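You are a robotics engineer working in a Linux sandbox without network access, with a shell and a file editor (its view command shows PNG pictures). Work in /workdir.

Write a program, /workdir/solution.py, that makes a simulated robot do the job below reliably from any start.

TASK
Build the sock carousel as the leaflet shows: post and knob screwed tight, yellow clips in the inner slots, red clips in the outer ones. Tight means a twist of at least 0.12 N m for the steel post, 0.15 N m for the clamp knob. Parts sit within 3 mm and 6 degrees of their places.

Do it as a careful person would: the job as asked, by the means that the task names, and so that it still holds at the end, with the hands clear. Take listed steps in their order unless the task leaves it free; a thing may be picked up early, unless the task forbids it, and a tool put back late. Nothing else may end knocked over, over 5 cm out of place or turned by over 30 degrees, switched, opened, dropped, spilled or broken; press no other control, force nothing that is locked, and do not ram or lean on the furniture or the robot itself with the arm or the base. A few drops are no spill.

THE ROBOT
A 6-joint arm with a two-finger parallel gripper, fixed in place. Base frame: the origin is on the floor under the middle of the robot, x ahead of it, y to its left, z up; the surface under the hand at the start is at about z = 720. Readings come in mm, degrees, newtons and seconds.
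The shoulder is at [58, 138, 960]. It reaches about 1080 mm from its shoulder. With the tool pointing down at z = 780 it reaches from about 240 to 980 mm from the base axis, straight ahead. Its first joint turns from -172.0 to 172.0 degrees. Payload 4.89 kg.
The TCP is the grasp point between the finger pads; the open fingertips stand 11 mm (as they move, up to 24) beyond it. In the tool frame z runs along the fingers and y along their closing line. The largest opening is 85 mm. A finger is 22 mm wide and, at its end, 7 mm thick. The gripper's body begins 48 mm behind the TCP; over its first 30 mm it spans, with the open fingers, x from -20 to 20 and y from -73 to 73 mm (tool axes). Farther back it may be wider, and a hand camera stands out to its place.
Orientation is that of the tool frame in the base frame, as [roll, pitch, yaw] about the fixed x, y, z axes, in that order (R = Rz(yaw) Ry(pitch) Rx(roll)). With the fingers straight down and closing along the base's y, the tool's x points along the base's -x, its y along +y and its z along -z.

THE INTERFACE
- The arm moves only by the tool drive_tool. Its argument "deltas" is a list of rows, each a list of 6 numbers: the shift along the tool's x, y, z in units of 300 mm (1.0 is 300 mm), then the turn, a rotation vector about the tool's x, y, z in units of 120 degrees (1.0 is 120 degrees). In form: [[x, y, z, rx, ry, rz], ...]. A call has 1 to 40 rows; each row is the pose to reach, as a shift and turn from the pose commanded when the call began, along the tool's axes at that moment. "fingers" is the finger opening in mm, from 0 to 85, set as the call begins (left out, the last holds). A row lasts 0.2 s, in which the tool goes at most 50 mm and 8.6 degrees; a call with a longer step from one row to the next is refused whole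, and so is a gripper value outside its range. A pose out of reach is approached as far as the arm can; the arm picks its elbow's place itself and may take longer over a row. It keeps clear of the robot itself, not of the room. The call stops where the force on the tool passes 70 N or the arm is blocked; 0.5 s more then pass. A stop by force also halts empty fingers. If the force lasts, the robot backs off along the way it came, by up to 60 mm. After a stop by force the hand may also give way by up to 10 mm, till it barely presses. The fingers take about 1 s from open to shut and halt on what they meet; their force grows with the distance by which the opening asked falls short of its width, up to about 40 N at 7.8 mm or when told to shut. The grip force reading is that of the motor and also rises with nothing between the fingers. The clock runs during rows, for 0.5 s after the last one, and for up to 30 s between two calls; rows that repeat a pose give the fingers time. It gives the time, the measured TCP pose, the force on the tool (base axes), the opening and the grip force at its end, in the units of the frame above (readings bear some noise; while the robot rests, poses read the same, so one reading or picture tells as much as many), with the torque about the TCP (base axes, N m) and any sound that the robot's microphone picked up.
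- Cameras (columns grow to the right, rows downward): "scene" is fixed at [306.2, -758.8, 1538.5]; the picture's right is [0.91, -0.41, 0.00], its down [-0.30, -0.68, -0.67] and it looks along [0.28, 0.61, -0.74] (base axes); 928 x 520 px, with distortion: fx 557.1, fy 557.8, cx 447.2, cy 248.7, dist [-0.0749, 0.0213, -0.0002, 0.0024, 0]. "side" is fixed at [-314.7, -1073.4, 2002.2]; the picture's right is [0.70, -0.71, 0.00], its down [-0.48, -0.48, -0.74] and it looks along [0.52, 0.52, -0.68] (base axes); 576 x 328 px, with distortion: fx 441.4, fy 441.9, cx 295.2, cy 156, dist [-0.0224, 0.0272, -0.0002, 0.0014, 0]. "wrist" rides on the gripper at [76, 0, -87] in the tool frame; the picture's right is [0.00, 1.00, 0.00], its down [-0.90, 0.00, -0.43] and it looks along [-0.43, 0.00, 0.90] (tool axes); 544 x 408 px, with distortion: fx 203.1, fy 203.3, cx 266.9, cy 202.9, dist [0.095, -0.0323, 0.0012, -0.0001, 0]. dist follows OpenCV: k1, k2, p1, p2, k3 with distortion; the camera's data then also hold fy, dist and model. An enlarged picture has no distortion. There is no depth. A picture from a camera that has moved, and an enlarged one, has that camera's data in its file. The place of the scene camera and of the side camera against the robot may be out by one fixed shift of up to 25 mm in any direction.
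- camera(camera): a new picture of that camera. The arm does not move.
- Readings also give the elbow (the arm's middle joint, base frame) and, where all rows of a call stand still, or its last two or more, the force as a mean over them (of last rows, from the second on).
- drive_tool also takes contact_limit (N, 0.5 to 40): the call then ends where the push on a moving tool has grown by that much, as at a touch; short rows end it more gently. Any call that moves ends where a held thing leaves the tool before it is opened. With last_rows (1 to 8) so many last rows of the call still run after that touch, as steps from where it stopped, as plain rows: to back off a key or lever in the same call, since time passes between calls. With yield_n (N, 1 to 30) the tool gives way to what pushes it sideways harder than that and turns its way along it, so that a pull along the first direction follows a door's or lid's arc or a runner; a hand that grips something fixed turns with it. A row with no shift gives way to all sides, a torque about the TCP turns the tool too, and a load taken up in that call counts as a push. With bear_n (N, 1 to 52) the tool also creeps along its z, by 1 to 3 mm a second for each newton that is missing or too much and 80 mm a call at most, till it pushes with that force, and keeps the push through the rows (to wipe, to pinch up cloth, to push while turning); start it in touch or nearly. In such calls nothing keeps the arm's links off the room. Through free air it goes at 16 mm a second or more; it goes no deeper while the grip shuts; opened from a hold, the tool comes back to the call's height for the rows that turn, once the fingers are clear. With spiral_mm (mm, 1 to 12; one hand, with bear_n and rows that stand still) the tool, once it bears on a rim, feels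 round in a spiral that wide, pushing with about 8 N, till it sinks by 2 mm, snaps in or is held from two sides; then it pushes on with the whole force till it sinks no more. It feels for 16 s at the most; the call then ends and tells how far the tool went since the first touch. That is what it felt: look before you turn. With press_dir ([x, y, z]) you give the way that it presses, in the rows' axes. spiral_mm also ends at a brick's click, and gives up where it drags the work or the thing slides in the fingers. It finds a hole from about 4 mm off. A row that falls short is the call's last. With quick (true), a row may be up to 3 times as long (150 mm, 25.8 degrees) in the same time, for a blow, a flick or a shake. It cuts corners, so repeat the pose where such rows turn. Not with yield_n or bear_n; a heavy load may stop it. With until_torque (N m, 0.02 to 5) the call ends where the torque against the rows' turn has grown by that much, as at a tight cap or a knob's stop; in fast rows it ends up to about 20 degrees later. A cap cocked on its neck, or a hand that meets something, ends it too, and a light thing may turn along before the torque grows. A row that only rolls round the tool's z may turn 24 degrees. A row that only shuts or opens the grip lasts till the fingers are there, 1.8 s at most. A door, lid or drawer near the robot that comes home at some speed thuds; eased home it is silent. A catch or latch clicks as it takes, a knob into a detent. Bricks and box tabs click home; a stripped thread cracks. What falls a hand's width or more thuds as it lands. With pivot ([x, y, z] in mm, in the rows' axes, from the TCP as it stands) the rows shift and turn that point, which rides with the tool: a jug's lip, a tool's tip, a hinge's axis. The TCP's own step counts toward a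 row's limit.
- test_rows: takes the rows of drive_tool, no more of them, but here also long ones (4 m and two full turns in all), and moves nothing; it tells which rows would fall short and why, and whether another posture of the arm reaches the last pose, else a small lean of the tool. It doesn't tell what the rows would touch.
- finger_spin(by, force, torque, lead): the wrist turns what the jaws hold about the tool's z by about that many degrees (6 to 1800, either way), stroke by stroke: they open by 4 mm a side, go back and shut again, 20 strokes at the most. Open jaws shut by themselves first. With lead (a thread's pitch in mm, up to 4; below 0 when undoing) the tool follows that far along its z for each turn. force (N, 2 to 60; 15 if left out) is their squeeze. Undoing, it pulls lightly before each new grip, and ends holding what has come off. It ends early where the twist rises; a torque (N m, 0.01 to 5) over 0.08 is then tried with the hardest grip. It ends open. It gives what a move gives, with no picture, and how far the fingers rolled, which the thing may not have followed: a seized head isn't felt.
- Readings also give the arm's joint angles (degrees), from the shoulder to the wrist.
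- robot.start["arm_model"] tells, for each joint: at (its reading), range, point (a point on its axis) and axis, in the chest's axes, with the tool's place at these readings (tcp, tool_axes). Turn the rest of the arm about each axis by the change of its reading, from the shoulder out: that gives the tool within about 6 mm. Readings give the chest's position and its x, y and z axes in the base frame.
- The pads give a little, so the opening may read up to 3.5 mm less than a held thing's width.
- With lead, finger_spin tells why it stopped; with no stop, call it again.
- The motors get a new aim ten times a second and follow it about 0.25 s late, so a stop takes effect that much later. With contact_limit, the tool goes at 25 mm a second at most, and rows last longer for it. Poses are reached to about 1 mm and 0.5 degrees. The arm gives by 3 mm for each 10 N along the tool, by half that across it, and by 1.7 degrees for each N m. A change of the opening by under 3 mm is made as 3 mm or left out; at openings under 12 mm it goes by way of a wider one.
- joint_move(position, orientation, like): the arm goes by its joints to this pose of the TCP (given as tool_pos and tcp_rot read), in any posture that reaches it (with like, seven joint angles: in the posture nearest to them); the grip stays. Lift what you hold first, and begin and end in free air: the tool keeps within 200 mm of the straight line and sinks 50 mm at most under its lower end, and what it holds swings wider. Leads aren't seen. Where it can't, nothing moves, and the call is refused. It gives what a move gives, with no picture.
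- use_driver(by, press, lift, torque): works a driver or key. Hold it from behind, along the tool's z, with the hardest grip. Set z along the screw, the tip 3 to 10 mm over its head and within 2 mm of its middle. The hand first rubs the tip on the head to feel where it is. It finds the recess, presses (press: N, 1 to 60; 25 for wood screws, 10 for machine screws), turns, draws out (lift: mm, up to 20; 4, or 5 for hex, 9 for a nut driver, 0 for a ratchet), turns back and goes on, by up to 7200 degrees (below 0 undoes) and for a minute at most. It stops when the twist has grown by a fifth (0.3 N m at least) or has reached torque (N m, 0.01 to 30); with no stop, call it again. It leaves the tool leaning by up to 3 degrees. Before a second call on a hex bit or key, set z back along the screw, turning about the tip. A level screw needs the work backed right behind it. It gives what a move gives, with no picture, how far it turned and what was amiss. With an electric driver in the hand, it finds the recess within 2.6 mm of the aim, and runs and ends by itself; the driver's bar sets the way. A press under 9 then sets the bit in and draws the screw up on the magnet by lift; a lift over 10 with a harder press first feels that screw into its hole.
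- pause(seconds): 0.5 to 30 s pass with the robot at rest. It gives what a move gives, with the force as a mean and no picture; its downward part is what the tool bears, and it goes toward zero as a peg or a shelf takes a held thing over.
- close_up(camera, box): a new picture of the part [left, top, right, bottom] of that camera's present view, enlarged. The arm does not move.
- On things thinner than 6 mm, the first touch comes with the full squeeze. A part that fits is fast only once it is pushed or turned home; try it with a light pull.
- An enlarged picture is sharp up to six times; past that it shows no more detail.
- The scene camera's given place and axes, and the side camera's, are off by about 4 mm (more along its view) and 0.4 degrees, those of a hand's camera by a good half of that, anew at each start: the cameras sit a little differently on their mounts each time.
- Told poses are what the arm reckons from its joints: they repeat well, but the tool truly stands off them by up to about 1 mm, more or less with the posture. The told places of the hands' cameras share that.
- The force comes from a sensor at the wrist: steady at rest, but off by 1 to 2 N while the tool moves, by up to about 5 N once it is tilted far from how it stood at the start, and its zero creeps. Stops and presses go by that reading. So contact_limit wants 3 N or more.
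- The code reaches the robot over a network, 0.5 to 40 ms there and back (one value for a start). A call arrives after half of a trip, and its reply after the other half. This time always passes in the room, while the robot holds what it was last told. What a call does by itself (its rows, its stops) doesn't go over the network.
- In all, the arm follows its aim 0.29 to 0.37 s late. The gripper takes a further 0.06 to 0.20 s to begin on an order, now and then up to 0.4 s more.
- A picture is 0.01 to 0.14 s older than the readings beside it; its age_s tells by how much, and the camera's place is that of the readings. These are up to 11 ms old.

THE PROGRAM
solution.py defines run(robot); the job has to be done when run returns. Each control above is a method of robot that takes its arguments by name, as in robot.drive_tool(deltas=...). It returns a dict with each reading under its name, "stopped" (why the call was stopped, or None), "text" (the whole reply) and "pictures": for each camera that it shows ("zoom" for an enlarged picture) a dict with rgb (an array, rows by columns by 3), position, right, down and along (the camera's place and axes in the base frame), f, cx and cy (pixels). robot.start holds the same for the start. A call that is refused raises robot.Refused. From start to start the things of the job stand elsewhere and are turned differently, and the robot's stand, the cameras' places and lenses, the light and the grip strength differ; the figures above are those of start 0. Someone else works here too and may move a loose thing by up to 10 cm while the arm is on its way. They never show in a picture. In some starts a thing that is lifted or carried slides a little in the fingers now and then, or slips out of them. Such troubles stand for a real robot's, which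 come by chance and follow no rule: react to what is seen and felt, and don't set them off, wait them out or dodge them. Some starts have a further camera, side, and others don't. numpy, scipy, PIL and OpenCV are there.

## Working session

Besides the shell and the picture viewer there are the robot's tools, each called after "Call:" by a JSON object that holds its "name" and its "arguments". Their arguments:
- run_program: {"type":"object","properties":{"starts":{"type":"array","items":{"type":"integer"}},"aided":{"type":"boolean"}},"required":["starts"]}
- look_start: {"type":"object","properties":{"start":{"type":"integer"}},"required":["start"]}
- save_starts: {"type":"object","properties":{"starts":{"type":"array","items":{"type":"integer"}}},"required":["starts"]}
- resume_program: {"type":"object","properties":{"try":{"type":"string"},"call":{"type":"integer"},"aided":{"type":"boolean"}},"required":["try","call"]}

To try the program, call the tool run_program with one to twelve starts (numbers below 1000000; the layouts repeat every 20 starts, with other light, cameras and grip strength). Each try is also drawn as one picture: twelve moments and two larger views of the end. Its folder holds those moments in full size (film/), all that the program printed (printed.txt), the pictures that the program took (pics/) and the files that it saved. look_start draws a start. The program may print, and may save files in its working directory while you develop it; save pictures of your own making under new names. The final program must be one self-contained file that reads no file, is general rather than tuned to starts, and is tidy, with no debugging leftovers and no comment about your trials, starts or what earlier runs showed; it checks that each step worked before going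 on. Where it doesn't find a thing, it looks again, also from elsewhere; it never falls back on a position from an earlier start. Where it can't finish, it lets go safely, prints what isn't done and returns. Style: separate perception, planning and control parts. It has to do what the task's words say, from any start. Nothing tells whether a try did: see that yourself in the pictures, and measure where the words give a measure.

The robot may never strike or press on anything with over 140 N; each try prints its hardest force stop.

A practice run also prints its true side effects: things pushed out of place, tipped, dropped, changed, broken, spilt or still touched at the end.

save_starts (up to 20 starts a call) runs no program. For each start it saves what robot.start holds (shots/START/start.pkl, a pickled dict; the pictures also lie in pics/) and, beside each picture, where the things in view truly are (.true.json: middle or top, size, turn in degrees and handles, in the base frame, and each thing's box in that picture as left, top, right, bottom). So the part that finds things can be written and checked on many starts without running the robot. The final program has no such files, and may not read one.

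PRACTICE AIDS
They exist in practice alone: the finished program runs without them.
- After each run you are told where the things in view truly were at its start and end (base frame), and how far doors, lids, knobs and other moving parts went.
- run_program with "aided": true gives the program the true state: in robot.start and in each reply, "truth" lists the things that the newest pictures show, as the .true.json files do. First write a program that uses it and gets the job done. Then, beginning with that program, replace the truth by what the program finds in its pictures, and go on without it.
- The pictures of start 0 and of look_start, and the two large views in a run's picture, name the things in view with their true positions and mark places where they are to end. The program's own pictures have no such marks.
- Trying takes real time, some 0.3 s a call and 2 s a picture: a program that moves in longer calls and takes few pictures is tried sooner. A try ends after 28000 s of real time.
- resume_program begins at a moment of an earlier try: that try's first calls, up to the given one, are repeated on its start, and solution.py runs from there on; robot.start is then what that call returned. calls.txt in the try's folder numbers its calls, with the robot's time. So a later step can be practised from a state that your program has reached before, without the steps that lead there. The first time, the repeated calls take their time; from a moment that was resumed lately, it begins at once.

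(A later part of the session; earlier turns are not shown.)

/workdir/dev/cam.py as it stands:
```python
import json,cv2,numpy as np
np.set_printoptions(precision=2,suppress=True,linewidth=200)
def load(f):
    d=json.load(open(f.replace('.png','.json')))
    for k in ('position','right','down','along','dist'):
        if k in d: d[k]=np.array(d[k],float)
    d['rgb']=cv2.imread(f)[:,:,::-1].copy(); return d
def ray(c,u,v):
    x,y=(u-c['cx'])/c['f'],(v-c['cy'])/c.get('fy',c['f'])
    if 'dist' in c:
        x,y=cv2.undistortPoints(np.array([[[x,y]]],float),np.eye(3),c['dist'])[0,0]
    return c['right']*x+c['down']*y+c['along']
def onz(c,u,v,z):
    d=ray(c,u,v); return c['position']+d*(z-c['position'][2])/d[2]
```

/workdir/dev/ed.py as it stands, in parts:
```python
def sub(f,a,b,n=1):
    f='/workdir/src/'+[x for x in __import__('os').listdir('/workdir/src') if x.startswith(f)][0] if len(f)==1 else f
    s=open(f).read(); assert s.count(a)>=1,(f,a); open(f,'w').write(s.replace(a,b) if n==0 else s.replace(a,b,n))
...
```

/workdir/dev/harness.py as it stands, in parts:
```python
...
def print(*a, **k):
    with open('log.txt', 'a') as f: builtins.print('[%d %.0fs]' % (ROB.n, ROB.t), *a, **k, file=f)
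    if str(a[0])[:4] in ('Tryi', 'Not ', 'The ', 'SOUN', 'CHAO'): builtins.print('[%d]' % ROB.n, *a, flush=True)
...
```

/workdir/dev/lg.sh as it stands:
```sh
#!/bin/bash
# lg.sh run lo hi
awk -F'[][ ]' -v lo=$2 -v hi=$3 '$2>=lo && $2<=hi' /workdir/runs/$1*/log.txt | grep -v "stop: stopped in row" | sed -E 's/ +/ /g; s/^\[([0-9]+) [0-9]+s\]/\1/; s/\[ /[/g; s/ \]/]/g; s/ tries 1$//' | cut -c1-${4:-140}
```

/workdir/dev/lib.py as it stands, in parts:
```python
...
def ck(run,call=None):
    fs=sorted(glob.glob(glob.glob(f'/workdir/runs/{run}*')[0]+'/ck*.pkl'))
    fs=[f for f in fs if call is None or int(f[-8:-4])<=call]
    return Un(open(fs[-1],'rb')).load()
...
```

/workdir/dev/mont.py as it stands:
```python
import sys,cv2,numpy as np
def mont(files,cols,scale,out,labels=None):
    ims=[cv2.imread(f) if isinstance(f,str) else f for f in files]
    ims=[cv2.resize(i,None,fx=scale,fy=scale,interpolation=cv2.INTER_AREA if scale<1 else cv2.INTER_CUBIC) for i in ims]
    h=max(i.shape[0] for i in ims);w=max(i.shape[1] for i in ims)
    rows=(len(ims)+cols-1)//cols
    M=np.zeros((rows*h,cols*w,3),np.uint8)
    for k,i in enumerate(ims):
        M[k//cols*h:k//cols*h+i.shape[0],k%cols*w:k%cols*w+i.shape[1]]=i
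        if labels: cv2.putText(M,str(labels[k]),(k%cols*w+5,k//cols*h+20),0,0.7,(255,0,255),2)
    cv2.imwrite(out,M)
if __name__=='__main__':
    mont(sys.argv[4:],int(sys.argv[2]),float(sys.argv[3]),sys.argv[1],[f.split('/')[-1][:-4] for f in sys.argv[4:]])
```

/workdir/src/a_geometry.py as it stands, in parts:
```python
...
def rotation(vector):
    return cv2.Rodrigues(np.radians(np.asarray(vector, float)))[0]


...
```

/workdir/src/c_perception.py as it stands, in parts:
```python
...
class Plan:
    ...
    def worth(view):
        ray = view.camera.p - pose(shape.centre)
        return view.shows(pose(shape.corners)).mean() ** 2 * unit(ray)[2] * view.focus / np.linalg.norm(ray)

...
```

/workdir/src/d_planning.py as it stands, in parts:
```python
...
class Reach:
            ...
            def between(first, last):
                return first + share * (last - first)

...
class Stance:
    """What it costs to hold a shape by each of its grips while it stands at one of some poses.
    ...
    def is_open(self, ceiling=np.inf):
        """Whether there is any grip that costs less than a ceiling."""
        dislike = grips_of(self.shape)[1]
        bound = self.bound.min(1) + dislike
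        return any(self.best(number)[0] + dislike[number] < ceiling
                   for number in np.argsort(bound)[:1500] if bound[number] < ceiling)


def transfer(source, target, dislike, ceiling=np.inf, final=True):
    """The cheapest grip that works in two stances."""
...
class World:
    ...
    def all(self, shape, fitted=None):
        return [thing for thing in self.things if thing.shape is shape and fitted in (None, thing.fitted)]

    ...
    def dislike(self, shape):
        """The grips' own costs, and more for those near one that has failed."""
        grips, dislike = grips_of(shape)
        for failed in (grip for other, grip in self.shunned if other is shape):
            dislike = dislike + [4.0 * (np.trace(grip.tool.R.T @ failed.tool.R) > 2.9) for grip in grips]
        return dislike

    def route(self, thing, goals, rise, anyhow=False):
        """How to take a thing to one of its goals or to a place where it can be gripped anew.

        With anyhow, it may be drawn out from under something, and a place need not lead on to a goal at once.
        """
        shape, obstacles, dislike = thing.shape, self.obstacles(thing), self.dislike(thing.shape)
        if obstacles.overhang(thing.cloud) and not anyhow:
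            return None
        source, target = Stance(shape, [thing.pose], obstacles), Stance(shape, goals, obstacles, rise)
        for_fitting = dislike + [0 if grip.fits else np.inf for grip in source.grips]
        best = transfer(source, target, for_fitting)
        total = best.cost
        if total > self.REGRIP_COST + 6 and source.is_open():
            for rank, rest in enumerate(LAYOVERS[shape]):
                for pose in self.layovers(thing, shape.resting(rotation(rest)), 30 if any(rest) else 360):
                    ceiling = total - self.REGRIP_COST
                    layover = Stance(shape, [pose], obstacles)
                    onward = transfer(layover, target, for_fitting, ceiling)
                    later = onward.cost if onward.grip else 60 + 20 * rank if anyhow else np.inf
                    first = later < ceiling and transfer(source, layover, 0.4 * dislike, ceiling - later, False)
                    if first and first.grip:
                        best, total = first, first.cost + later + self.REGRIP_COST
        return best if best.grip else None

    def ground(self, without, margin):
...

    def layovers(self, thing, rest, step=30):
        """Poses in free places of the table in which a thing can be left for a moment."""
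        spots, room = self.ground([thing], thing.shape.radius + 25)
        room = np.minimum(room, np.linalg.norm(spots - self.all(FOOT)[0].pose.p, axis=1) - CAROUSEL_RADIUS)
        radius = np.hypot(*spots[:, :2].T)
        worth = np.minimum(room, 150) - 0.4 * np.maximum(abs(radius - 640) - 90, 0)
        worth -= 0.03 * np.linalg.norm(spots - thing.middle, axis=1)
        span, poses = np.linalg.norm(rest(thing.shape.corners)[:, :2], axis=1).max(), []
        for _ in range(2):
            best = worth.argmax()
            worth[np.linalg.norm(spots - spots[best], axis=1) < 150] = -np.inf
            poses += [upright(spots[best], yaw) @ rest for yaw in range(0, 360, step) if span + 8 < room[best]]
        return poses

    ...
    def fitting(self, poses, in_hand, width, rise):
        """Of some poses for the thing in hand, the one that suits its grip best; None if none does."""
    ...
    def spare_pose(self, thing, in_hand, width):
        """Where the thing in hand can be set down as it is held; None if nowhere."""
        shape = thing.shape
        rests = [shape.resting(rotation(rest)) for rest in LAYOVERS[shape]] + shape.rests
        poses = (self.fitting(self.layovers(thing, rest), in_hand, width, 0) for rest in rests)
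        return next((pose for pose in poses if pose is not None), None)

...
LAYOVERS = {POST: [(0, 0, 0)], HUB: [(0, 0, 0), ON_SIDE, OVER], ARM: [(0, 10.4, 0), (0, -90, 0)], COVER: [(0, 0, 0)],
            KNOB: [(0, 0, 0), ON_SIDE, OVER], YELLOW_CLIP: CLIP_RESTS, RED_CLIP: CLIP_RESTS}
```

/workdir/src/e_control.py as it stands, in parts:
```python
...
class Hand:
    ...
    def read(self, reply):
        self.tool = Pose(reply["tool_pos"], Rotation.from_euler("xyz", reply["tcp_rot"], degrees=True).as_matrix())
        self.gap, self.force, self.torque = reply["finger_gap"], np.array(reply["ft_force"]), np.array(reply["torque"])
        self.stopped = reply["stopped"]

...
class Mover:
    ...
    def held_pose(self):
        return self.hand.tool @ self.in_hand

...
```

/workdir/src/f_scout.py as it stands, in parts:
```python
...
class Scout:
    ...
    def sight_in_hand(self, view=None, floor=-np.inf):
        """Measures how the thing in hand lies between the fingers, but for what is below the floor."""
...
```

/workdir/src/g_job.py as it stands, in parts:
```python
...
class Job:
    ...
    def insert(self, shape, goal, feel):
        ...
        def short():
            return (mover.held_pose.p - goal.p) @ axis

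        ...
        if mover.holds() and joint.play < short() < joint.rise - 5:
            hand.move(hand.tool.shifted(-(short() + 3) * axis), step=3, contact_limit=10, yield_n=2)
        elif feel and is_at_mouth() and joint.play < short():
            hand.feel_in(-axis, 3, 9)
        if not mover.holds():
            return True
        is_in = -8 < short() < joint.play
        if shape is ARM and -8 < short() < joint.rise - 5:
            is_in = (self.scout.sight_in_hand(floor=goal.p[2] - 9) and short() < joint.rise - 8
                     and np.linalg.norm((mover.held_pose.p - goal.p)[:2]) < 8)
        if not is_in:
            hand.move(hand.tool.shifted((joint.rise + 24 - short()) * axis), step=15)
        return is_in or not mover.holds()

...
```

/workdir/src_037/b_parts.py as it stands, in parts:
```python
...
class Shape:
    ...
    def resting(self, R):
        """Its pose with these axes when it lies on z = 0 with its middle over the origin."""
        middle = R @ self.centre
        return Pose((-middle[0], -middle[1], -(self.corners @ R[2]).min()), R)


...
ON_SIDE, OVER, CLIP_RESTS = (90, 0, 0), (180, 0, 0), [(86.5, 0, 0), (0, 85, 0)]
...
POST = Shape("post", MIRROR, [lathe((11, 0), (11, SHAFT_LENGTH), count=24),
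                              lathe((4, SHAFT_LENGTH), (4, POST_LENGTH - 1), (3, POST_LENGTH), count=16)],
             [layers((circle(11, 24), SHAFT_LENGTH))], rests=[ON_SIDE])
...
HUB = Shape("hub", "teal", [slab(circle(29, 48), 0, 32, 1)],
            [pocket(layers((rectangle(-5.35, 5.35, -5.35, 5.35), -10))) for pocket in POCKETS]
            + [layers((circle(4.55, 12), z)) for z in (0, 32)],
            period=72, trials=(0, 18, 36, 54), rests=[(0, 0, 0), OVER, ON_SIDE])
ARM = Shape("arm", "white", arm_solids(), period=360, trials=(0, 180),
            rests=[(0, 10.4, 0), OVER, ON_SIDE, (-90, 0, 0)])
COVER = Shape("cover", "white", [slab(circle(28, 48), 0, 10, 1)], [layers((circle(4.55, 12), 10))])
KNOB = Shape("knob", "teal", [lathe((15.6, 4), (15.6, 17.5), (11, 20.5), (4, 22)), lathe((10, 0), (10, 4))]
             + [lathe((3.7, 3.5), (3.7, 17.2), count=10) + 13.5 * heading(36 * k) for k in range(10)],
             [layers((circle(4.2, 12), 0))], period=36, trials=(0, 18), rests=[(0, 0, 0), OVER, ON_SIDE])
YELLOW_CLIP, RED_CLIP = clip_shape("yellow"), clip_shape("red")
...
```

```bash
cd /workdir && cat > /tmp/t156b.py <<'E'
exec(open('/workdir/dev/lib.py').read())
job=ck('037_start156',345); w=job.world
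th=[t for t in w.all(ARM,fitted=False) if t.pose.tilt>90][0]
goals=job.goals(ARM)
for rest in (OVER,ON_SIDE,(-90,0,0)):
  for pose in w.layovers(th,ARM.resting(rotation(rest)),30):
    th0=th.pose; th.pose=pose; t0=time.time()
    r=w.route(th,goals,26); r2=r or w.route(th,goals,26,True)
    print(rest,pose(ARM.centre).round(),round(pose.yaw), None if r is None else round(r.cost,1), None if r2 is None else (round(r2.cost,1),round(r2.goal.tilt)), round(time.time()-t0,1))
    th.pose=th0
E
python /tmp/t156b.py
```

```text
(180, 0, 0) [825. 180. 738.] 0 None None 3.0
(180, 0, 0) [825. 180. 738.] 30 None None 1.5
(180, 0, 0) [825. 180. 738.] 60 16.1 (np.float64(16.1), 90) 0.6
(180, 0, 0) [825. 180. 738.] 90 14.0 (np.float64(14.0), 90) 0.7
(180, 0, 0) [825. 180. 738.] 120 15.1 (np.float64(15.1), 90) 0.7
(180, 0, 0) [825. 180. 738.] 150 15.6 (np.float64(15.6), 90) 0.6
(180, 0, 0) [825. 180. 738.] 180 15.9 (np.float64(15.9), 90) 0.6
(180, 0, 0) [825. 180. 738.] -150 None None 1.4
(180, 0, 0) [825. 180. 738.] -120 22.4 (np.float64(22.4), 90) 0.7
(180, 0, 0) [825. 180. 738.] -90 15.2 (np.float64(15.2), 90) 0.6
(180, 0, 0) [825. 180. 738.] -60 14.4 (np.float64(14.4), 90) 0.6
(180, 0, 0) [825. 180. 738.] -30 18.1 (np.float64(18.1), 90) 0.6
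(180, 0, 0) [ 495. -600.  738.] 0 13.8 (np.float64(13.8), 90) 0.7
(180, 0, 0) [ 495. -600.  738.] 30 13.4 (np.float64(13.4), 90) 0.7
(180, 0, 0) [ 495. -600.  738.] 60 13.2 (np.float64(13.2), 90) 0.7
(180, 0, 0) [ 495. -600.  738.] 90 13.2 (np.float64(13.2), 90) 0.7
(180, 0, 0) [ 495. -600.  738.] 120 13.0 (np.float64(13.0), 90) 0.7
(180, 0, 0) [ 495. -600.  738.] 150 13.1 (np.float64(13.1), 90) 0.7
(180, 0, 0) [ 495. -600.  738.] 180 13.3 (np.float64(13.3), 90) 0.7
(180, 0, 0) [ 495. -600.  738.] -150 13.5 (np.float64(13.5), 90) 0.7
(180, 0, 0) [ 495. -600.  738.] -120 14.2 (np.float64(14.2), 90) 0.7
(180, 0, 0) [ 495. -600.  738.] -90 16.1 (np.float64(16.1), 90) 0.6
(180, 0, 0) [ 495. -600.  738.] -60 24.0 (np.float64(24.0), 90) 0.7
(180, 0, 0) [ 495. -600.  738.] -30 16.2 (np.float64(16.2), 90) 0.6
(90, 0, 0) [825. 180. 732.] 0 None None 1.5
(90, 0, 0) [825. 180. 732.] 30 None None 1.7
(90, 0, 0) [825. 180. 732.] 60 17.2 (np.float64(17.2), 90) 0.9
(90, 0, 0) [825. 180. 732.] 90 14.6 (np.float64(14.6), 90) 0.9
(90, 0, 0) [825. 180. 732.] 120 15.3 (np.float64(15.3), 90) 0.9
(90, 0, 0) [825. 180. 732.] 150 15.4 (np.float64(15.4), 90) 0.9
(90, 0, 0) [825. 180. 732.] 180 16.3 (np.float64(16.3), 90) 0.7
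(90, 0, 0) [825. 180. 732.] -150 None None 1.8
(90, 0, 0) [825. 180. 732.] -120 None None 2.0
(90, 0, 0) [825. 180. 732.] -90 15.5 (np.float64(15.5), 90) 1.1
(90, 0, 0) [825. 180. 732.] -60 15.7 (np.float64(15.7), 90) 1.1
(90, 0, 0) [825. 180. 732.] -30 18.3 (np.float64(18.3), 90) 1.0
(90, 0, 0) [ 495. -600.  732.] 0 15.3 (np.float64(15.3), 90) 1.1
(90, 0, 0) [ 495. -600.  732.] 30 15.8 (np.float64(15.8), 90) 1.2
(90, 0, 0) [ 495. -600.  732.] 60 14.7 (np.float64(14.7), 90) 1.1
(90, 0, 0) [ 495. -600.  732.] 90 14.6 (np.float64(14.6), 90) 1.1
(90, 0, 0) [ 495. -600.  732.] 120 14.6 (np.float64(14.6), 90) 0.9
(90, 0, 0) [ 495. -600.  732.] 150 14.2 (np.float64(14.2), 90) 1.1
(90, 0, 0) [ 495. -600.  732.] 180 15.6 (np.float64(15.6), 90) 1.2
(90, 0, 0) [ 495. -600.  732.] -150 15.8 (np.float64(15.8), 90) 1.3
(90, 0, 0) [ 495. -600.  732.] -120 15.2 (np.float64(15.2), 90) 1.1
(90, 0, 0) [ 495. -600.  732.] -90 17.5 (np.float64(17.5), 90) 1.0
(90, 0, 0) [ 495. -600.  732.] -60 23.1 (np.float64(23.1), 90) 0.8
(90, 0, 0) [ 495. -600.  732.] -30 17.9 (np.float64(17.9), 90) 1.1
(-90, 0, 0) [825. 180. 732.] 0 None None 1.6
(-90, 0, 0) [825. 180. 732.] 30 56.8 (np.float64(56.8), 2) 0.8
(-90, 0, 0) [825. 180. 732.] 60 17.2 (np.float64(17.2), 90) 0.8
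(-90, 0, 0) [825. 180. 732.] 90 14.1 (np.float64(14.1), 90) 0.8
(-90, 0, 0) [825. 180. 732.] 120 14.8 (np.float64(14.8), 90) 0.8
(-90, 0, 0) [825. 180. 732.] 150 16.5 (np.float64(16.5), 90) 0.8
(-90, 0, 0) [825. 180. 732.] 180 19.5 (np.float64(19.5), 90) 0.7
(-90, 0, 0) [825. 180. 732.] -150 None None 1.7
(-90, 0, 0) [825. 180. 732.] -120 28.4 (np.float64(28.4), 90) 0.8
(-90, 0, 0) [825. 180. 732.] -90 16.2 (np.float64(16.2), 90) 0.8
(-90, 0, 0) [825. 180. 732.] -60 15.8 (np.float64(15.8), 90) 0.8
(-90, 0, 0) [825. 180. 732.] -30 20.1 (np.float64(20.1), 90) 0.8
(-90, 0, 0) [ 495. -600.  732.] 0 15.6 (np.float64(15.6), 90) 0.9
(-90, 0, 0) [ 495. -600.  732.] 30 15.1 (np.float64(15.1), 90) 0.9
(-90, 0, 0) [ 495. -600.  732.] 60 15.5 (np.float64(15.5), 90) 0.9
(-90, 0, 0) [ 495. -600.  732.] 90 15.1 (np.float64(15.1), 90) 0.9
(-90, 0, 0) [ 495. -600.  732.] 120 15.1 (np.float64(15.1), 90) 0.8
(-90, 0, 0) [ 495. -600.  732.] 150 16.1 (np.float64(16.1), 90) 1.0
(-90, 0, 0) [ 495. -600.  732.] 180 15.3 (np.float64(15.3), 90) 0.9
(-90, 0, 0) [ 495. -600.  732.] -150 14.9 (np.float64(14.9), 90) 0.9
(-90, 0, 0) [ 495. -600.  732.] -120 15.1 (np.float64(15.1), 90) 0.8
(-90, 0, 0) [ 495. -600.  732.] -90 19.9 (np.float64(19.9), 90) 0.9
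(-90, 0, 0) [ 495. -600.  732.] -60 21.0 (np.float64(21.0), 90) 0.9
(-90, 0, 0) [ 495. -600.  732.] -30 18.0 (np.float64(18.0), 90) 0.9
```

```bash
cd /workdir && cat dev/ed.py && cat > /tmp/e1.py <<'E'
exec(open('/workdir/dev/ed.py').read())
sub('d','''        With anyhow, it may be drawn out from under something, and a place need not lead on to a goal at once.
''','''        With anyhow, it may be drawn out from under something, or go by way of a further place.
''')
sub('d','''            for rank, rest in enumerate(LAYOVERS[shape]):
                for pose in self.layovers(thing, shape.resting(rotation(rest)), 30 if any(rest) else 360):
                    ceiling = total - self.REGRIP_COST
                    layover = Stance(shape, [pose], obstacles)
                    onward = transfer(layover, target, for_fitting, ceiling)
                    later = onward.cost if onward.grip else 60 + 20 * rank if anyhow else np.inf
                    first = later < ceiling and transfer(source, layover, 0.4 * dislike, ceiling - later, False)
                    if first and first.grip:
                        best, total = first, first.cost + later + self.REGRIP_COST
        return best if best.grip else None
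''','''            for pose in (pose for rest in LAYOVERS[shape] for pose in self.layovers(thing, rest)):
                ceiling = total - self.REGRIP_COST
                layover = Stance(shape, [pose], obstacles)
                onward = transfer(layover, target, for_fitting, ceiling)
                first = onward.grip and transfer(source, layover, 0.4 * dislike, ceiling - onward.cost, False)
                if first and first.grip:
                    best, total = first, first.cost + onward.cost + self.REGRIP_COST
        return best if best.grip else self.detour(thing, source, goals, rise) if anyhow else None

    def detour(self, thing, source, goals, rise):
        """A route to a free place, in any attitude, from which the thing can best go on; None if there is none."""
        shape, now, best, total = thing.shape, thing.pose, None, np.inf
        for rank, rest in enumerate(LAYOVERS[shape] + shape.rests if source.is_open() else ()):
            for pose in self.layovers(thing, rest):
                layover = Stance(shape, [pose], source.obstacles)
                first = transfer(source, layover, 0.4 * self.dislike(shape), total - self.REGRIP_COST, False)
                if first.grip:
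                    thing.pose = pose
                    onward, thing.pose = self.route(thing, goals, rise), now
                    cost = first.cost + (onward.cost if onward else 60 + 20 * rank)
                    best, total = (first, cost) if cost < total else (best, total)
            if total < 60:
                break
        return best
''')
sub('d','''    def layovers(self, thing, rest, step=30):''','''    def layovers(self, thing, rest):''')
sub('d','''        for _ in range(2):
            best = worth.argmax()
''','''        yaws = range(0, 360, 30) if rest.tilt > 1 or not thing.shape.is_round else [0]
        for _ in range(2):
            best = worth.argmax()
''')
sub('d','''for yaw in range(0, 360, step) if span''','''for yaw in yaws if span''')
sub('d','''        shape = thing.shape
        rests = [shape.resting(rotation(rest)) for rest in LAYOVERS[shape]] + shape.rests
''','''        rests = LAYOVERS[thing.shape] + thing.shape.rests
''')
sub('g','''            is_in = (self.scout.sight_in_hand(floor=goal.p[2] - 9) and short() < joint.rise - 8
                     and np.linalg.norm((mover.held_pose.p - goal.p)[:2]) < 8)''','''            is_in = (self.scout.sight_in_hand(floor=goal.p[2] - 9) and short() < joint.rise - 8
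                     and np.linalg.norm((mover.held_pose.p - goal.p)[:2]) < 8 and mover.held_pose.tilt < 12)''')
E
grep -n "LAYOVERS\|layovers" src/*.py dev/*.py exp/*.py | cut -c1-170
```

```text
def sub(f,a,b,n=1):
    f='/workdir/src/'+[x for x in __import__('os').listdir('/workdir/src') if x.startswith(f)][0] if len(f)==1 else f
    s=open(f).read(); assert s.count(a)>=1,(f,a); open(f,'w').write(s.replace(a,b) if n==0 else s.replace(a,b,n))
def between(f,a,b,new):
    f='/workdir/src/'+[x for x in __import__('os').listdir('/workdir/src') if x.startswith(f)][0] if len(f)==1 else f
    s=open(f).read(); i=s.index(a); j=s.index(b,i) if b else len(s); open(f,'w').write(s[:i]+new+s[j:])
src/d_planning.py:404:            for rank, rest in enumerate(LAYOVERS[shape]):
src/d_planning.py:405:                for pose in self.layovers(thing, shape.resting(rotation(rest)), 30 if any(rest) else 360):
src/d_planning.py:422:    def layovers(self, thing, rest, step=30):
src/d_planning.py:456:        rests = [shape.resting(rotation(rest)) for rest in LAYOVERS[shape]] + shape.rests
src/d_planning.py:457:        poses = (self.fitting(self.layovers(thing, rest), in_hand, width, 0) for rest in rests)
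src/d_planning.py:553:LAYOVERS = {POST: [(0, 0, 0)], HUB: [(0, 0, 0), ON_SIDE, OVER], ARM: [(0, 10.4, 0), (0, -90, 0)], COVER: [(0, 0, 0)],
```

```bash
cd /workdir && python - <<'E'
s=open('/tmp/e1.py').read()
i=s.index("sub('d','''    def layovers(self, thing, rest, step=30):"); j=s.index("sub('d','''        shape = thing.shape\n        rests")
s=s[:i]+"""sub('d','''    def layovers(self, thing, rest, step=30):
        \"\"\"Poses in free places of the table in which a thing can be left for a moment.\"\"\"
''','''    def layovers(self, thing, rest, is_held=False):
        \"\"\"Poses in free places of the table in which a thing can be left for a moment.\"\"\"
        step = 30 if is_held or rest.tilt > 1 else 360      # an upright part has its grips all round
''')
"""+s[j:]+"""
sub('d','self.fitting(self.layovers(thing, rest), in_hand, width, 0) for rest in rests','self.fitting(self.layovers(thing, rest, is_held=True), in_hand, width, 0) for rest in rests')
between('d','LAYOVERS = {POST',None,'''LAYOVERS = {shape: [shape.resting(rotation(rest)) for rest in rests] for shape, rests in {
    POST: [UPRIGHT], HUB: [UPRIGHT, ON_SIDE, OVER], ARM: [(0, 10.4, 0), (0, -90, 0)], COVER: [UPRIGHT],
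    KNOB: [UPRIGHT, ON_SIDE, OVER], YELLOW_CLIP: CLIP_RESTS, RED_CLIP: CLIP_RESTS}.items()}
''')
sub('b','ON_SIDE, OVER, CLIP_RESTS = (90, 0, 0), (180, 0, 0),','UPRIGHT, ON_SIDE, OVER, CLIP_RESTS = (0, 0, 0), (90, 0, 0), (180, 0, 0),')
sub('b','rests=CLIP_RESTS + [(0, 0, 0), OVER]','rests=CLIP_RESTS + [UPRIGHT, OVER]')
sub('b','rests=[(0, 0, 0), OVER, ON_SIDE]','rests=[UPRIGHT, OVER, ON_SIDE]',0)
"""
open('/tmp/e1.py','w').write(s)
E
python /tmp/e1.py && cat > /tmp/t156c.py <<'E'
exec(open('/workdir/dev/lib.py').read())
job=ck('037_start156',345); w=job.world
th=[t for t in w.all(ARM,fitted=False) if t.pose.tilt>90][0]
goals=job.goals(ARM)
t0=time.time(); r=w.route(th,goals,26,True)
print(r.cost,r.goal.p,r.goal.yaw,r.goal.tilt,r.final,time.time()-t0)
E
python /tmp/t156c.py; grep -n "def tilt" -A4 src/a_geometry.py; awk 'length>120' src/*.py
```

```text
3.2727686366020654 [ 433.95 -635.25  719.77] 29.999999999999996 180.0 False 19.522828817367554
88:    def tilt(self):
89-        return angle_between(self.R[:, 2], Z)
90-
91-
92-def upright(p, yaw=0.0):
```

```bash
cd /workdir && ./build.sh dev runs/037_start156/ck0345.pkl && cat build.sh && sed -n 1,200p dev/harness.py | head -150
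```

```text
2378 solution.py
#!/bin/bash
# build.sh final | build.sh dev [resume.pkl] [stop-text] [experiment.py]
cd /workdir
if [ "$1" = final ]; then cat src/*.py > solution.py
else { cat src/*.py dev/harness.py; echo "RESUME='${2:+/workdir/$2}'; STOP='$3'; EXPERIMENT=None"; [ -n "$4" ] && cat "$4"; } > solution.py; fi
python3 -m py_compile solution.py && wc -l solution.py


# ---- dev harness (not in the final build)
import pickle, time, os, sys, builtins
np.set_printoptions(precision=2, suppress=True, linewidth=220)
SHAPES = {k: v for k, v in list(globals().items()) if isinstance(v, Shape)}
class Counting:
    def __init__(s, robot, n=0): s._r = robot; s.start = robot.start; s.Refused = robot.Refused; s.n = n; s.t = robot.start.get('time_s', 0); s.last = robot.start
    def __getattr__(s, k):
        f = getattr(s._r, k)
        def call(**kw):
            s.n += 1; r = f(**kw)
            if 'time_s' in r: s.t = r['time_s']; s.last = r
            if r.get('stopped'): print('   stop:', r['stopped'][:22] if 'as was asked' in r['stopped'] or 'amount asked' in r['stopped'] else r['stopped'][:200])
            for line in r.get('text', '').split('\n'):
                if any(w in line.lower() for w in ('sound', 'heard', 'thud', 'click', 'crack', 'microph')): print('SOUND', line[:120])
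            return r
        return call
ROB = None
def print(*a, **k):
    with open('log.txt', 'a') as f: builtins.print('[%d %.0fs]' % (ROB.n, ROB.t), *a, **k, file=f)
    if str(a[0])[:4] in ('Tryi', 'Not ', 'The ', 'SOUN', 'CHAO'): builtins.print('[%d]' % ROB.n, *a, flush=True)
def fp(p): return '%s yaw %.1f tilt %.1f' % (p.p.round(1), p.yaw, p.tilt)
_fit = Fit.__init__; FITS = []; COUNT = [0]
def _fit_init(self, shape, guess, *a, **k):
    _fit(self, shape, guess, *a, **k); self.guess = guess; COUNT[0] += 1
Fit.__init__ = _fit_init
def overlay(name, fits):
    v = fits[-1].views[-1]; im = np.clip(v.smooth, 0, 255).astype(np.uint8)[:, :, ::-1].copy()
    for f in fits:
        if f.views[-1] is v:
            e = f.found[-1]
            for p, m in zip(e.pixels, e.matched): cv2.circle(im, tuple(np.round(p * 16).astype(int)), 14, (255, 0, 0) if m else (255, 0, 255), -1, shift=4)
    cv2.imwrite('o%04d_%s.jpg' % (ROB.n, name), im)
def note(x, name, before, tries):
    d = before.inv() @ x.pose; c = x.shape.centre
    print('  ', name, x.shape.name, 'sup %.2f n%d' % (x.support, x.seen), 'shift', (x.pose(c) - before(c)).round(1), 'turn', (before.R @ rotation_vector(d.R)).round(1), 'tries', tries)
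    FITS[:] = [y for y in FITS if y.views[-1] is x.views[-1]] + [x]
    overlay(name, FITS) if len(FITS) == 1 else overlay(FITS[0].label, FITS)
    x.label = name
QUIET = [0]
_held = fit_held
def fit_held(shape, guess, view, floor):
    COUNT[0] = 0; x = _held(shape, guess, view, floor); note(x, 'held', guess, COUNT[0]); return x
_loose = fit_loose
_anyhow = fit_anyhow
def fit_anyhow(first, views, level):
    COUNT[0] = 0; x = _anyhow(first, views, level); FITS.clear(); note(x, 'anyhow', first.pose, COUNT[0]); overlay('anyside', [Fit(x.shape, x.pose, views[:1], (.1,) * 6, reach=1, floor=x.floor)]); return x
def fit_loose(thing, views):
    COUNT[0] = 0; x = _loose(thing, views)
    if not QUIET[0]: note(x, 'loose', thing.pose, COUNT[0])
    elif x.support < 0.6: print('   again', thing.shape.name, fp(thing.pose), 'sup %.2f n%d' % (x.support, x.seen))
    return x
_fitted = Scout.sight_fitted
def sight_fitted(self, view, thing, slack, least=0.35):
    COUNT[0] = 0; x = _fitted(self, view, thing, slack, least); note(x or _fitted(self, view, thing, slack, -1) or Fit(thing.look, thing.pose, [view], slack), 'fitted' if x else 'UNSEEN', thing.pose, COUNT[0]); return x
Scout.sight_fitted = sight_fitted
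_turn = Scout.find_turn
def find_turn(self, views):
    h = self.world.all(HUB, fitted=True); y = h[0].pose.yaw if h else 0; r = _turn(self, views)
    if h: print('   find_turn', r, round(wrap(h[0].pose.yaw - y), 1))
    return r
Scout.find_turn = find_turn
_wait = World.waiting_pose
def wait(self, tool, aside, *a):
    r = _wait(self, tool, aside, *a)
    if r is None: print('   WAIT none, lean %.0f' % (180 - tool.tilt)); return r
    d = r.p - tool.p
    if abs(np.linalg.norm(d) - aside) > 1: print('   WAIT shifted', d, 'lean %.0f' % (180 - r.tilt))
    return r
World.waiting_pose = wait
_roll = Hand.roll
def roll(self, angle, *a, **k):
    R = self.tool.R; r = _roll(self, angle, *a, **k)
    if 'until_torque' in k and angle > 5: print('   roll asked %.0f' % angle, 'off by %.1f' % wrap(rotation_vector(R.T @ self.tool.R)[2] - angle), 'ran' if r else 'MET after %.1f' % (rotation_vector(R.T @ self.tool.R)[2] % 360), 'T', self.torque, 'F', self.force)
    return r
Hand.roll = roll
_tighten = Job.tighten
def tighten(self, o):
    n = ROB.n; r = _tighten(self, o); print('   TIGHTEN %.2f' % r, 'calls', ROB.n - n); return r
Job.tighten = tighten
_take = Mover.take
def take(self, *a):
    _take(self, *a)
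    if self.held.shape is POST: print('   GRIPFORCE', ROB.last['finger_force'])
Mover.take = take
_carry = Job.carry
def carry(self, route, site, over):
    print('   CARRY', self.world.all(FOOT)[0].pose.p, '->', site, 'over', round(over), self.world.handle().shape.name); r = _carry(self, route, site, over); print('   carried to', self.world.all(FOOT)[0].pose.p); return r
Job.carry = carry
_route = World.route
def route(self, thing, goals, rise, *a):
    t = time.process_time(); r = _route(self, thing, goals, rise, *a)
    if r is None: print('   route', thing.shape.name, fp(thing.pose), None, '%.1fs' % (time.process_time() - t))
    else:
        a, b = thing.pose @ r.grip.tool, r.goal @ r.grip.tool
        print('   route', thing.shape.name, fp(thing.pose), 'cost %.1f' % r.cost, 'at', r.grip.tool.p.round(), 'lean %.0f/%.0f j6 %.0f/%.0f' % (180 - a.tilt, 180 - b.tilt, self.reach.roll(a), self.reach.roll(b)), 'open', r.opening, '' if r.final else 'VIA ' + fp(r.goal), '%.1fs' % (time.process_time() - t))
    return r
World.route = route
_move = Hand.follow
def move(self, goals, **k):
    r = _move(self, goals, **k)
    if 'contact_limit' in k or os.environ.get('ALLMOVES'): print('   move err', self.tool.p - goals[-1].p, 'F', self.force, 'gap', self.gap)
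    return r
Hand.follow = move
_feel = Hand.feel_in
def feel(self, *a):
    p = self.tool.p; _feel(self, *a); print('   SPIRAL', self.tool.p - p, self.force, ROB.last['text'][:200].replace('\n', ' '))
Hand.feel_in = feel
_stock = Scout.take_stock
def stock(self, *a, **k):
    t = time.process_time(); old = list(self.world.things); QUIET[0] = 1; r = _stock(self, *a, **k); QUIET[0] = 0
    print('   stock', r, dict(collections.Counter(t.shape.name for t in self.world.loose())), '%.1fs' % (time.process_time() - t), 'level %.1f' % self.world.level)
    if any(t.shape in PARTS for t in old):
        for x in self.world.loose():
            if x not in old: print('     new', x.shape.name, fp(x.pose))
    return r
Scout.take_stock = stock
class Pk(pickle.Pickler):
    def persistent_id(s, o):
        if isinstance(o, Shape): return next(k for k, v in SHAPES.items() if v is o)
        if o is ROB: return 'ROB'
        if isinstance(o, type) and o.__name__ in globals() and globals()[o.__name__] is o: return 'cls:' + o.__name__
class OldGrip:
    def __new__(c, *a): return Grip(*a)
class Un(pickle.Unpickler):
    def persistent_load(s, k): return ROB if k == 'ROB' else OldGrip if k == 'cls:Grip' else globals()[k[4:]] if k.startswith('cls:') else SHAPES[k]
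JOB = [None]; _box = Hand.view_box
def view_box(self, *a):
    v = _box(self, *a); j = JOB[0]; nm = lambda s: next(k for k, x in SHAPES.items() if x is s); m = j.mover
    with open('snap.pkl', 'ab') as f: pickle.dump((ROB.n, self.tool.p, self.tool.R, self.gap, m.held and (nm(m.held.shape), m.in_hand.p, m.in_hand.R), [(nm(t.shape), t.pose.p, t.pose.R, t.fitted) for t in j.world.things]), f)
    return v
Hand.view_box = view_box
_next = Job.steps_left; SAVED = set(); LAST = [None]
def steps_left(self):
    JOB[0] = self
    if ROB.n not in SAVED:
        SAVED.add(ROB.n); self.hand.camera = {k: (v if k != 'rgb' else np.zeros(v.shape[:2] + (0,))) for k, v in self.hand.camera.items()}
        with open('ck%04d.pkl' % ROB.n, 'wb') as f: Pk(f).dump(self)
    r = _next(self)
    if r and (len(r) != LAST[0]): LAST[0] = len(r); print('STEP', r[0][0])
    if r and STOP and STOP in r[0][0]: return []
    return r
Job.steps_left = steps_left
_travel = Mover.travel; CHAOS = {}; RNG = [None]
def travel(self, goal, opening=None):
    # dev only: drop the thing in hand on purpose, to practise the recovery
    if self.held and CHAOS.get(self.held.shape.name, [0, 0])[0] > 0:
        if RNG[0] is None: RNG[0] = np.random.default_rng(int(abs(self.hand.tool.p[0]) * 1000))
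        c = CHAOS[self.held.shape.name]
```

Call:
{"name": "resume_program", "arguments": {"try": "037_start156", "call": 345}}

```text
start 156: the program ran to its end; ended at 1226 s after 296 calls; force stops 0; side effects: none; picture: runs/038_start156/film.png
truly, at the start (base frame, mm): carousel foot middle [609.0, -51.0, 738.0], turned -5.0 degrees; pocketed hub middle [436.0, -5.0, 736.0], turned -147.0 degrees; white carousel arm middle [365.0, 236.0, 726.0], turned 88.0 degrees; white carousel arm middle [743.0, 229.0, 728.0], turned 1.0 degrees; white carousel arm middle [509.0, 190.0, 743.0], turned -69.0 degrees; white carousel arm middle [598.0, 203.0, 742.0], turned 73.0 degrees; white carousel arm middle [664.0, 72.0, 726.0], turned -178.0 degrees; round hub cover middle [715.0, -177.0, 725.0], turned -4.0 degrees; yellow sock clip middle [447.0, -303.0, 764.0], turned -88.0 degrees; yellow sock clip middle [497.0, -301.0, 764.0], turned -88.0 degrees; yellow sock clip middle [547.0, -299.0, 764.0], turned -88.0 degrees; yellow sock clip middle [597.0, -297.0, 764.0], turned -88.0 degrees; yellow sock clip middle [647.0, -295.0, 764.0], turned -88.0 degrees; red sock clip middle [373.0, -450.0, 764.0], turned -90.0 degrees; red sock clip middle [423.0, -451.0, 764.0], turned -90.0 degrees; red sock clip middle [473.0, -451.0, 764.0], turned -90.0 degrees
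truly, at the end (base frame, mm): carousel foot middle [609.0, -51.0, 738.0], turned -5.0 degrees; pocketed hub middle [609.0, -51.0, 880.0], turned -177.0 degrees; white carousel arm middle [526.0, -82.0, 888.0], turned -159.0 degrees; white carousel arm middle [657.0, 24.0, 888.0], turned 57.0 degrees; white carousel arm middle [613.0, -139.0, 888.0], turned -87.0 degrees; white carousel arm middle [695.0, -74.0, 888.0], turned -15.0 degrees; white carousel arm middle [554.0, 18.0, 888.0], turned 129.0 degrees; round hub cover middle [609.0, -51.0, 911.0], turned -1.0 degrees; yellow sock clip middle [655.0, 20.0, 880.0], turned 57.0 degrees; yellow sock clip middle [613.0, -137.0, 880.0], turned -87.0 degrees; yellow sock clip middle [529.0, -81.0, 880.0], turned 20.0 degrees; yellow sock clip middle [691.0, -73.0, 880.0], turned 164.0 degrees; yellow sock clip middle [557.0, 16.0, 880.0], turned 128.0 degrees; red sock clip middle [616.0, -191.0, 880.0], turned -87.0 degrees; red sock clip middle [478.0, -100.0, 880.0], turned 21.0 degrees; red sock clip middle [686.0, 67.0, 880.0], turned -123.0 degrees
[568] SOUND heard: thud
[569] Trying again, since the red clip has left the fingers.
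[641] The carousel is built.
```

```bash
cd /workdir && dev/lg.sh 038_start156 345 425 170 | grep -v "route arm.*tilt 180" | head -50; echo; dev/lg.sh 037_start152 300 380 150 | head -70
```

```text
345 STEP fit the arm
345 route arm [451.5 36.1 720.] yaw -20.2 tilt 172.6 None 3.3s
347 loose arm sup 0.94 n307 shift [0.1 0.6 0.2] turn [0.1 0.1 -0.]
349 anyhow arm sup 0.93 n623 shift [-0.1 -0. -0.2] turn [0.1 -0. 0.] tries 17
349 route arm [451.5 36.7 720.1] yaw -20.3 tilt 172.8 None 1.1s
349 route arm [451.5 36.7 720.1] yaw -20.3 tilt 172.8 None 1.0s
351 loose arm sup 0.99 n324 shift [-0.4 -0.2 1.2] turn [-0.2 0.7 -0.1]
353 anyhow arm sup 0.91 n570 shift [0. -0.2 -0.9] turn [0.3 -0.8 0.1] tries 17
355 move err [-0.36 -0.51 -0.36] F [-0.6 -0.1 -0.7] gap 38.4
358 held arm sup 0.97 n185 shift [0. -1.3 0.8] turn [0.5 0.4 -0.4]
360 held arm sup 0.95 n197 shift [-0.8 -0.5 0.] turn [0.2 -0.1 0.]
362 move err [0.15 -0.77 2.82] F [-0.3 0. 0.] gap 24.0
365 route arm [433.9 -636.1 720.3] yaw 30.2 tilt 179.7 cost 13.5 at [46. 0. -28.] lean 30/60 j6 93/52 open 38 VIA [510.6 -591. 724.8] yaw -150.0 tilt 90.0 0.8s
367 loose arm sup 0.87 n313 shift [0.5 0.9 -0.5] turn [0.1 -0.4 0.]
369 anyhow arm sup 0.77 n624 shift [-0.1 0.1 -0.1] turn [-0.6 -0.3 0.] tries 17
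371 move err [-0.03 0.73 -0.19] F [-1.4 2.3 0.4] gap 39.2
374 held arm sup 0.95 n325 shift [-0.3 -1. -0.6] turn [0. 0.4 -0.]
376 held arm sup 0.94 n322 shift [-1.1 -0.2 -0.1] turn [0. 0.1 0.2]
378 move err [-0.24 -0.04 2.93] F [1.6 -2.9 2.5] gap 24.0
381 route arm [510.4 -591.2 725.2] yaw 111.4 tilt 90.0 cost 11.6 at [51. 0. 6.] lean 30/58 j6 98/-142 open 38 0.0s
383 loose arm sup 0.90 n284 shift [1.4 1.1 -1.] turn [-0.2 0.6 -2.3]
385 anyhow arm sup 0.90 n505 shift [1.8 -0.3 0.6] turn [-0.2 0.7 3.8] tries 17
387 move err [0.48 0.12 -0.34] F [-1.8 2.3 0.6] gap 39.2
390 held arm sup 0.97 n102 shift [-1.2 -1.8 -0.5] turn [0.7 -0.8 -0.]
390 WAIT shifted [-42.31 55.76 15.] lean 57
393 held arm sup 0.88 n87 shift [0.5 0.7 0.] turn [0.2 -0.3 -0.1]
393 fitted hub sup 0.92 n36 shift [-0.1 0.8 -0.2] turn [-0.2 -0.1 0.1]
395 move err [-0.54 0.25 0.91] F [-0.4 -0.3 0.5] gap 24.0
396 held arm sup 0.95 n62 shift [-0.2 -0.3 -0.6] turn [-0.3 -0.2 0.]
399 fitted arm sup 0.98 n281 shift [-0.8 0.4 -3.1] turn [-1.5 -1.3 0.2]
399 STEP fit the cover
399 route cover [584.9 436.9 719.1] yaw 59.8 tilt 0.1 cost 1.7 at [0. 0. 23.] lean 0/0 j6 -1/0 open 70 2.9s
401 loose cover sup 0.99 n234 shift [0.3 -1. 0.2] turn [0.3 0.1 0.]
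402 move err [-0.19 -0.85 0.06] F [-0.1 0.3 -0.2] gap 70.0
405 held cover sup 0.94 n196 shift [0.6 -0.7 -0.5] turn [0.2 -0.2 -0.]
407 held cover sup 0.87 n185 shift [0.4 -0. 0.] turn [-0.1 0.1 0.]
407 fitted post's top sup 0.88 n22 shift [-1.5 0.8 0.] turn [-0. -0. 0.]
409 move err [-0.2 -0.43 1.92] F [-0.8 0.1 3.6] gap 54.8
412 fitted cover sup 0.95 n200 shift [0.5 -0.5 -0.1] turn [-0.1 -0.7 -0.]
412 STEP fit the knob
412 route knob [449.6 407.1 721.9] yaw 59.1 tilt 0.2 cost 0.4 at [0. 0. 29.] lean 0/0 j6 9/0 open 47 0.4s
414 loose knob sup 0.89 n181 shift [0.4 -1.9 -1.1] turn [-0.1 0.2 0.5]
416 anyhow knob sup 0.92 n356 shift [-0. -0. 0.] turn [0.2 -0. -0.1] tries 22
418 move err [-0.32 -0.19 -0.08] F [0.2 0.1 -0.2] gap 47.2
421 held knob sup 0.84 n183 shift [1.1 -0.8 -0.] turn [0.3 -0.7 -0.3]
423 held knob sup 0.95 n100 shift [1. 0.2 -0.] turn [0.1 0.1 -2.7]
423 fitted cover sup 0.95 n152 shift [0.6 -0.2 0.1] turn [-0. -0. -0.]
425 move err [0.29 -0.41 10.49] F [0. 0.1 -0.3] gap 31.2

302 held yellow clip sup 0.66 n125 shift [0.3 -0. -0.2] turn [-0. 0.1 0.] tries 37
302 fitted arm sup 0.99 n409 shift [-0.5 -0. 0.1] turn [0.1 0.1 -0.5]
304 move err [0.11 -0.75 5.53] F [0.1 0.3 0.3] gap 25.8
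306 move err [-0.1 -0.35 6.48] F [0.8 -0.2 0.4] gap 25.8
310 held yellow clip sup 0.68 n123 shift [-0.1 -0.3 0.2] turn [-0. 0. 0.] tries 37
310 fitted arm sup 0.98 n405 shift [1.3 -0.4 0.] turn [0. 0. 1.]
312 move err [-0.12 0.4 5.78] F [0.6 -0.6 0.5] gap 25.8
314 move err [-0.09 -0.35 6.67] F [0. -0.3 0.6] gap 25.8
316 Trying again, since the yellow clip does not go in.
340 find_turn True -0.1
340 stock True {'yellow clip': 3, 'red clip': 5} 6.2s level 718.8
342 held yellow clip sup 0.68 n124 shift [0.2 0.2 -0.] turn [-0. 0. -0.] tries 37
342 fitted arm sup 0.98 n407 shift [0.8 0.1 0.1] turn [0. -0. 0.5]
344 move err [1.5 -0.92 69.62] F [0.6 -0.5 0.9] gap 25.8
348 held yellow clip sup 0.65 n125 shift [0.1 -0. -0.2] turn [-0.1 -0. 0.] tries 37
348 fitted arm sup 0.98 n408 shift [-0.1 -0.2 -0.1] turn [0. 0. -0.]
350 move err [0.71 -0.62 5.64] F [0.5 -0.2 1.] gap 25.8
352 move err [0. -0.25 6.54] F [-0.1 0.4 1.5] gap 25.8
356 held yellow clip sup 0.67 n125 shift [-0.3 0.1 -0.1] turn [0.1 0.2 -0.] tries 37
356 fitted arm sup 0.98 n409 shift [0.9 -0.1 0.] turn [-0. 0.1 0.9]
358 move err [-0.48 0.11 5.69] F [1. 0. 0.] gap 25.8
360 move err [0.01 -0.25 6.7] F [1.3 0.7 0.9] gap 25.8
364 held yellow clip sup 0.67 n125 shift [0.1 -0.4 0.3] turn [0. 0.2 0.] tries 37
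364 fitted arm sup 0.99 n407 shift [0.6 -0.4 0.2] turn [-0.1 -0.1 0.3]
366 move err [1.19 -0.42 69.58] F [0.9 0.2 -0.1] gap 25.8
368 SPIRAL [-3.1 -0.5 -63.9] [-0.5 1. 1.2] time_s: 687.3 tool_pos: [637.4, -289.8, 933.2] tcp_rot: [-179.7, 20.7, 166.8] ft_force: [-0.5, 1.0, 1.2] me
370 Trying again, since the yellow clip does not go in.
372 held yellow clip sup 0.86 n169 shift [1. -0. -4.6] turn [1.3 -2.5 -0.1] tries 37
374 move err [0.03 0.31 0.08] F [0.8 0.3 -0.5] gap 25.8
```

```bash
cd /workdir && dev/lg.sh 037_start152 286 302 150; cat /tmp/m.py | head -20; python /tmp/m.py 037_start152 3 0.9 292 294 302 342 372; grep -n "def fit_held" -A32 src/c_perception.py
```

```text
286 held yellow clip sup 0.76 n165 shift [-0.3 -0.4 3.5] turn [0.9 1.8 0.3] tries 37
288 held yellow clip sup 0.65 n126 shift [-0.7 0.6 0.5] turn [0.2 -0. -0.] tries 37
288 fitted arm sup 0.99 n407 shift [0.3 0.8 -0.5] turn [0.3 0.3 0.4]
290 move err [0.62 -0.63 69.81] F [0.7 -0.1 0.7] gap 25.8
294 held yellow clip sup 0.65 n124 shift [-0.1 -0. -0.2] turn [-0.3 -0.6 0.] tries 37
294 fitted arm sup 0.99 n408 shift [-0.1 0.5 -0.1] turn [0.1 0.2 0.]
296 move err [1.4 -0.73 69.9] F [0. 0.3 0.5] gap 25.8
298 SPIRAL [-2.9 0. -64.2] [0. -0.5 0.1] time_s: 568.5 tool_pos: [635.9, -288.9, 933.1] tcp_rot: [-179.9, 20.3, 164.4] ft_force: [0.0, -0.5, 0.1] mean
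302 held yellow clip sup 0.66 n125 shift [0.3 -0. -0.2] turn [-0. 0.1 0.] tries 37
302 fitted arm sup 0.99 n409 shift [-0.5 -0. 0.1] turn [0.1 0.1 -0.5]
import sys,glob
sys.path.insert(0,'/workdir/dev')
from mont import mont
d=glob.glob('/workdir/runs/'+sys.argv[1]+'*')[0]
fs=[f for c in sys.argv[4:] for f in sorted(glob.glob(d+'/o%04d_*.jpg'%int(c)))[:1]]
mont(fs,int(sys.argv[2]),float(sys.argv[3]),'/tmp/m.png'); print(fs)
['/workdir/runs/037_start152/o0294_held.jpg', '/workdir/runs/037_start152/o0302_held.jpg', '/workdir/runs/037_start152/o0342_held.jpg', '/workdir/runs/037_start152/o0372_held.jpg']
400:def fit_held(shape, guess, view, floor):
401-    """The fit of a thing between the fingers, where it may have slid down and swung."""
402-    pads = view.tool @ Pose((finger_tip(view.gap) - 8) * Z)
403-    across = pads.R[:, 1]
404-    slack = np.array((3, 0.7, 3, 0.7, 3, 4 * bool(shape.period) if shape.is_round else 0.7))
405-    kept = Fit(shape, guess, [view], slack, pads, 4, floor, shaded=True)
406-    if kept.support > 0.8:
407-        return kept
408-    guesses = (guess.shifted(slide * (across[2] * across - Z)).turned(swing * across, about=pads.p)
409-               for slide in (0, 6, 13, 21) for swing in (0, 8, -8, 16, -16, 26, -26, 38, -38))
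410-    slid = best_fit(Fit(shape, guess, [view], 1.5 * slack, pads, 6, floor, shaded=True) for guess in guesses)
411-    return slid if slid.merit > kept.merit + 0.15 * kept.seen and slid.support > 0.75 else kept
412-
413-
414-def detect(plan, shape, rests, allowed, count, known=(), least=0.45, doubted=(), former=()):
415-    """Up to count fits of different things of one shape, none of them where a known thing of that colour is."""
416-    taken = [thing for thing in known if thing.shape.colour == shape.colour.replace("grey", "white")]
417-    racks, feet = ([thing for thing in known if thing.shape is kind] for kind in (RACK, FOOT))
418-    fits = [fit_resting(shape, thing.pose, [Pose()], plan.views) for thing in former]
419-    for rest in rests[::2] if shape is ARM else rests:
420-        for spot in plan.spots(shape, rest, allowed & ~plan.covered(taken), count + 3):
421-            is_on_foot = shape in PARTS and any(spot.apart(foot.pose)[0] < FOOT_RADIUS for foot in feet)
422-            fits.append(fit_resting(shape, spot.shifted(is_on_foot * FOOT_TOP * Z), rests if shape is ARM else [rest],
423-                                    plan.views))
424-    for fit in fits:
425-        if fit.floor > -np.inf and not any(box_distance(rack.pose.inv()(fit.cloud), RACK.boxes) < 0 for rack in racks):
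426-            fit.support -= 0.2
427-    chosen = []
428-    for fit in ranked(fits, doubted):
429-        in_view = max(view.shows(fit.cloud[::5]).mean() for view in fit.views) > 0.5 and fit.seen > 24
430-        is_free = plan.at(allowed, fit.middle) and not any(overlap(fit, other) for other in chosen + taken)
431-        if in_view and is_free and fit.support > least:
432-            chosen.append(fit)
```

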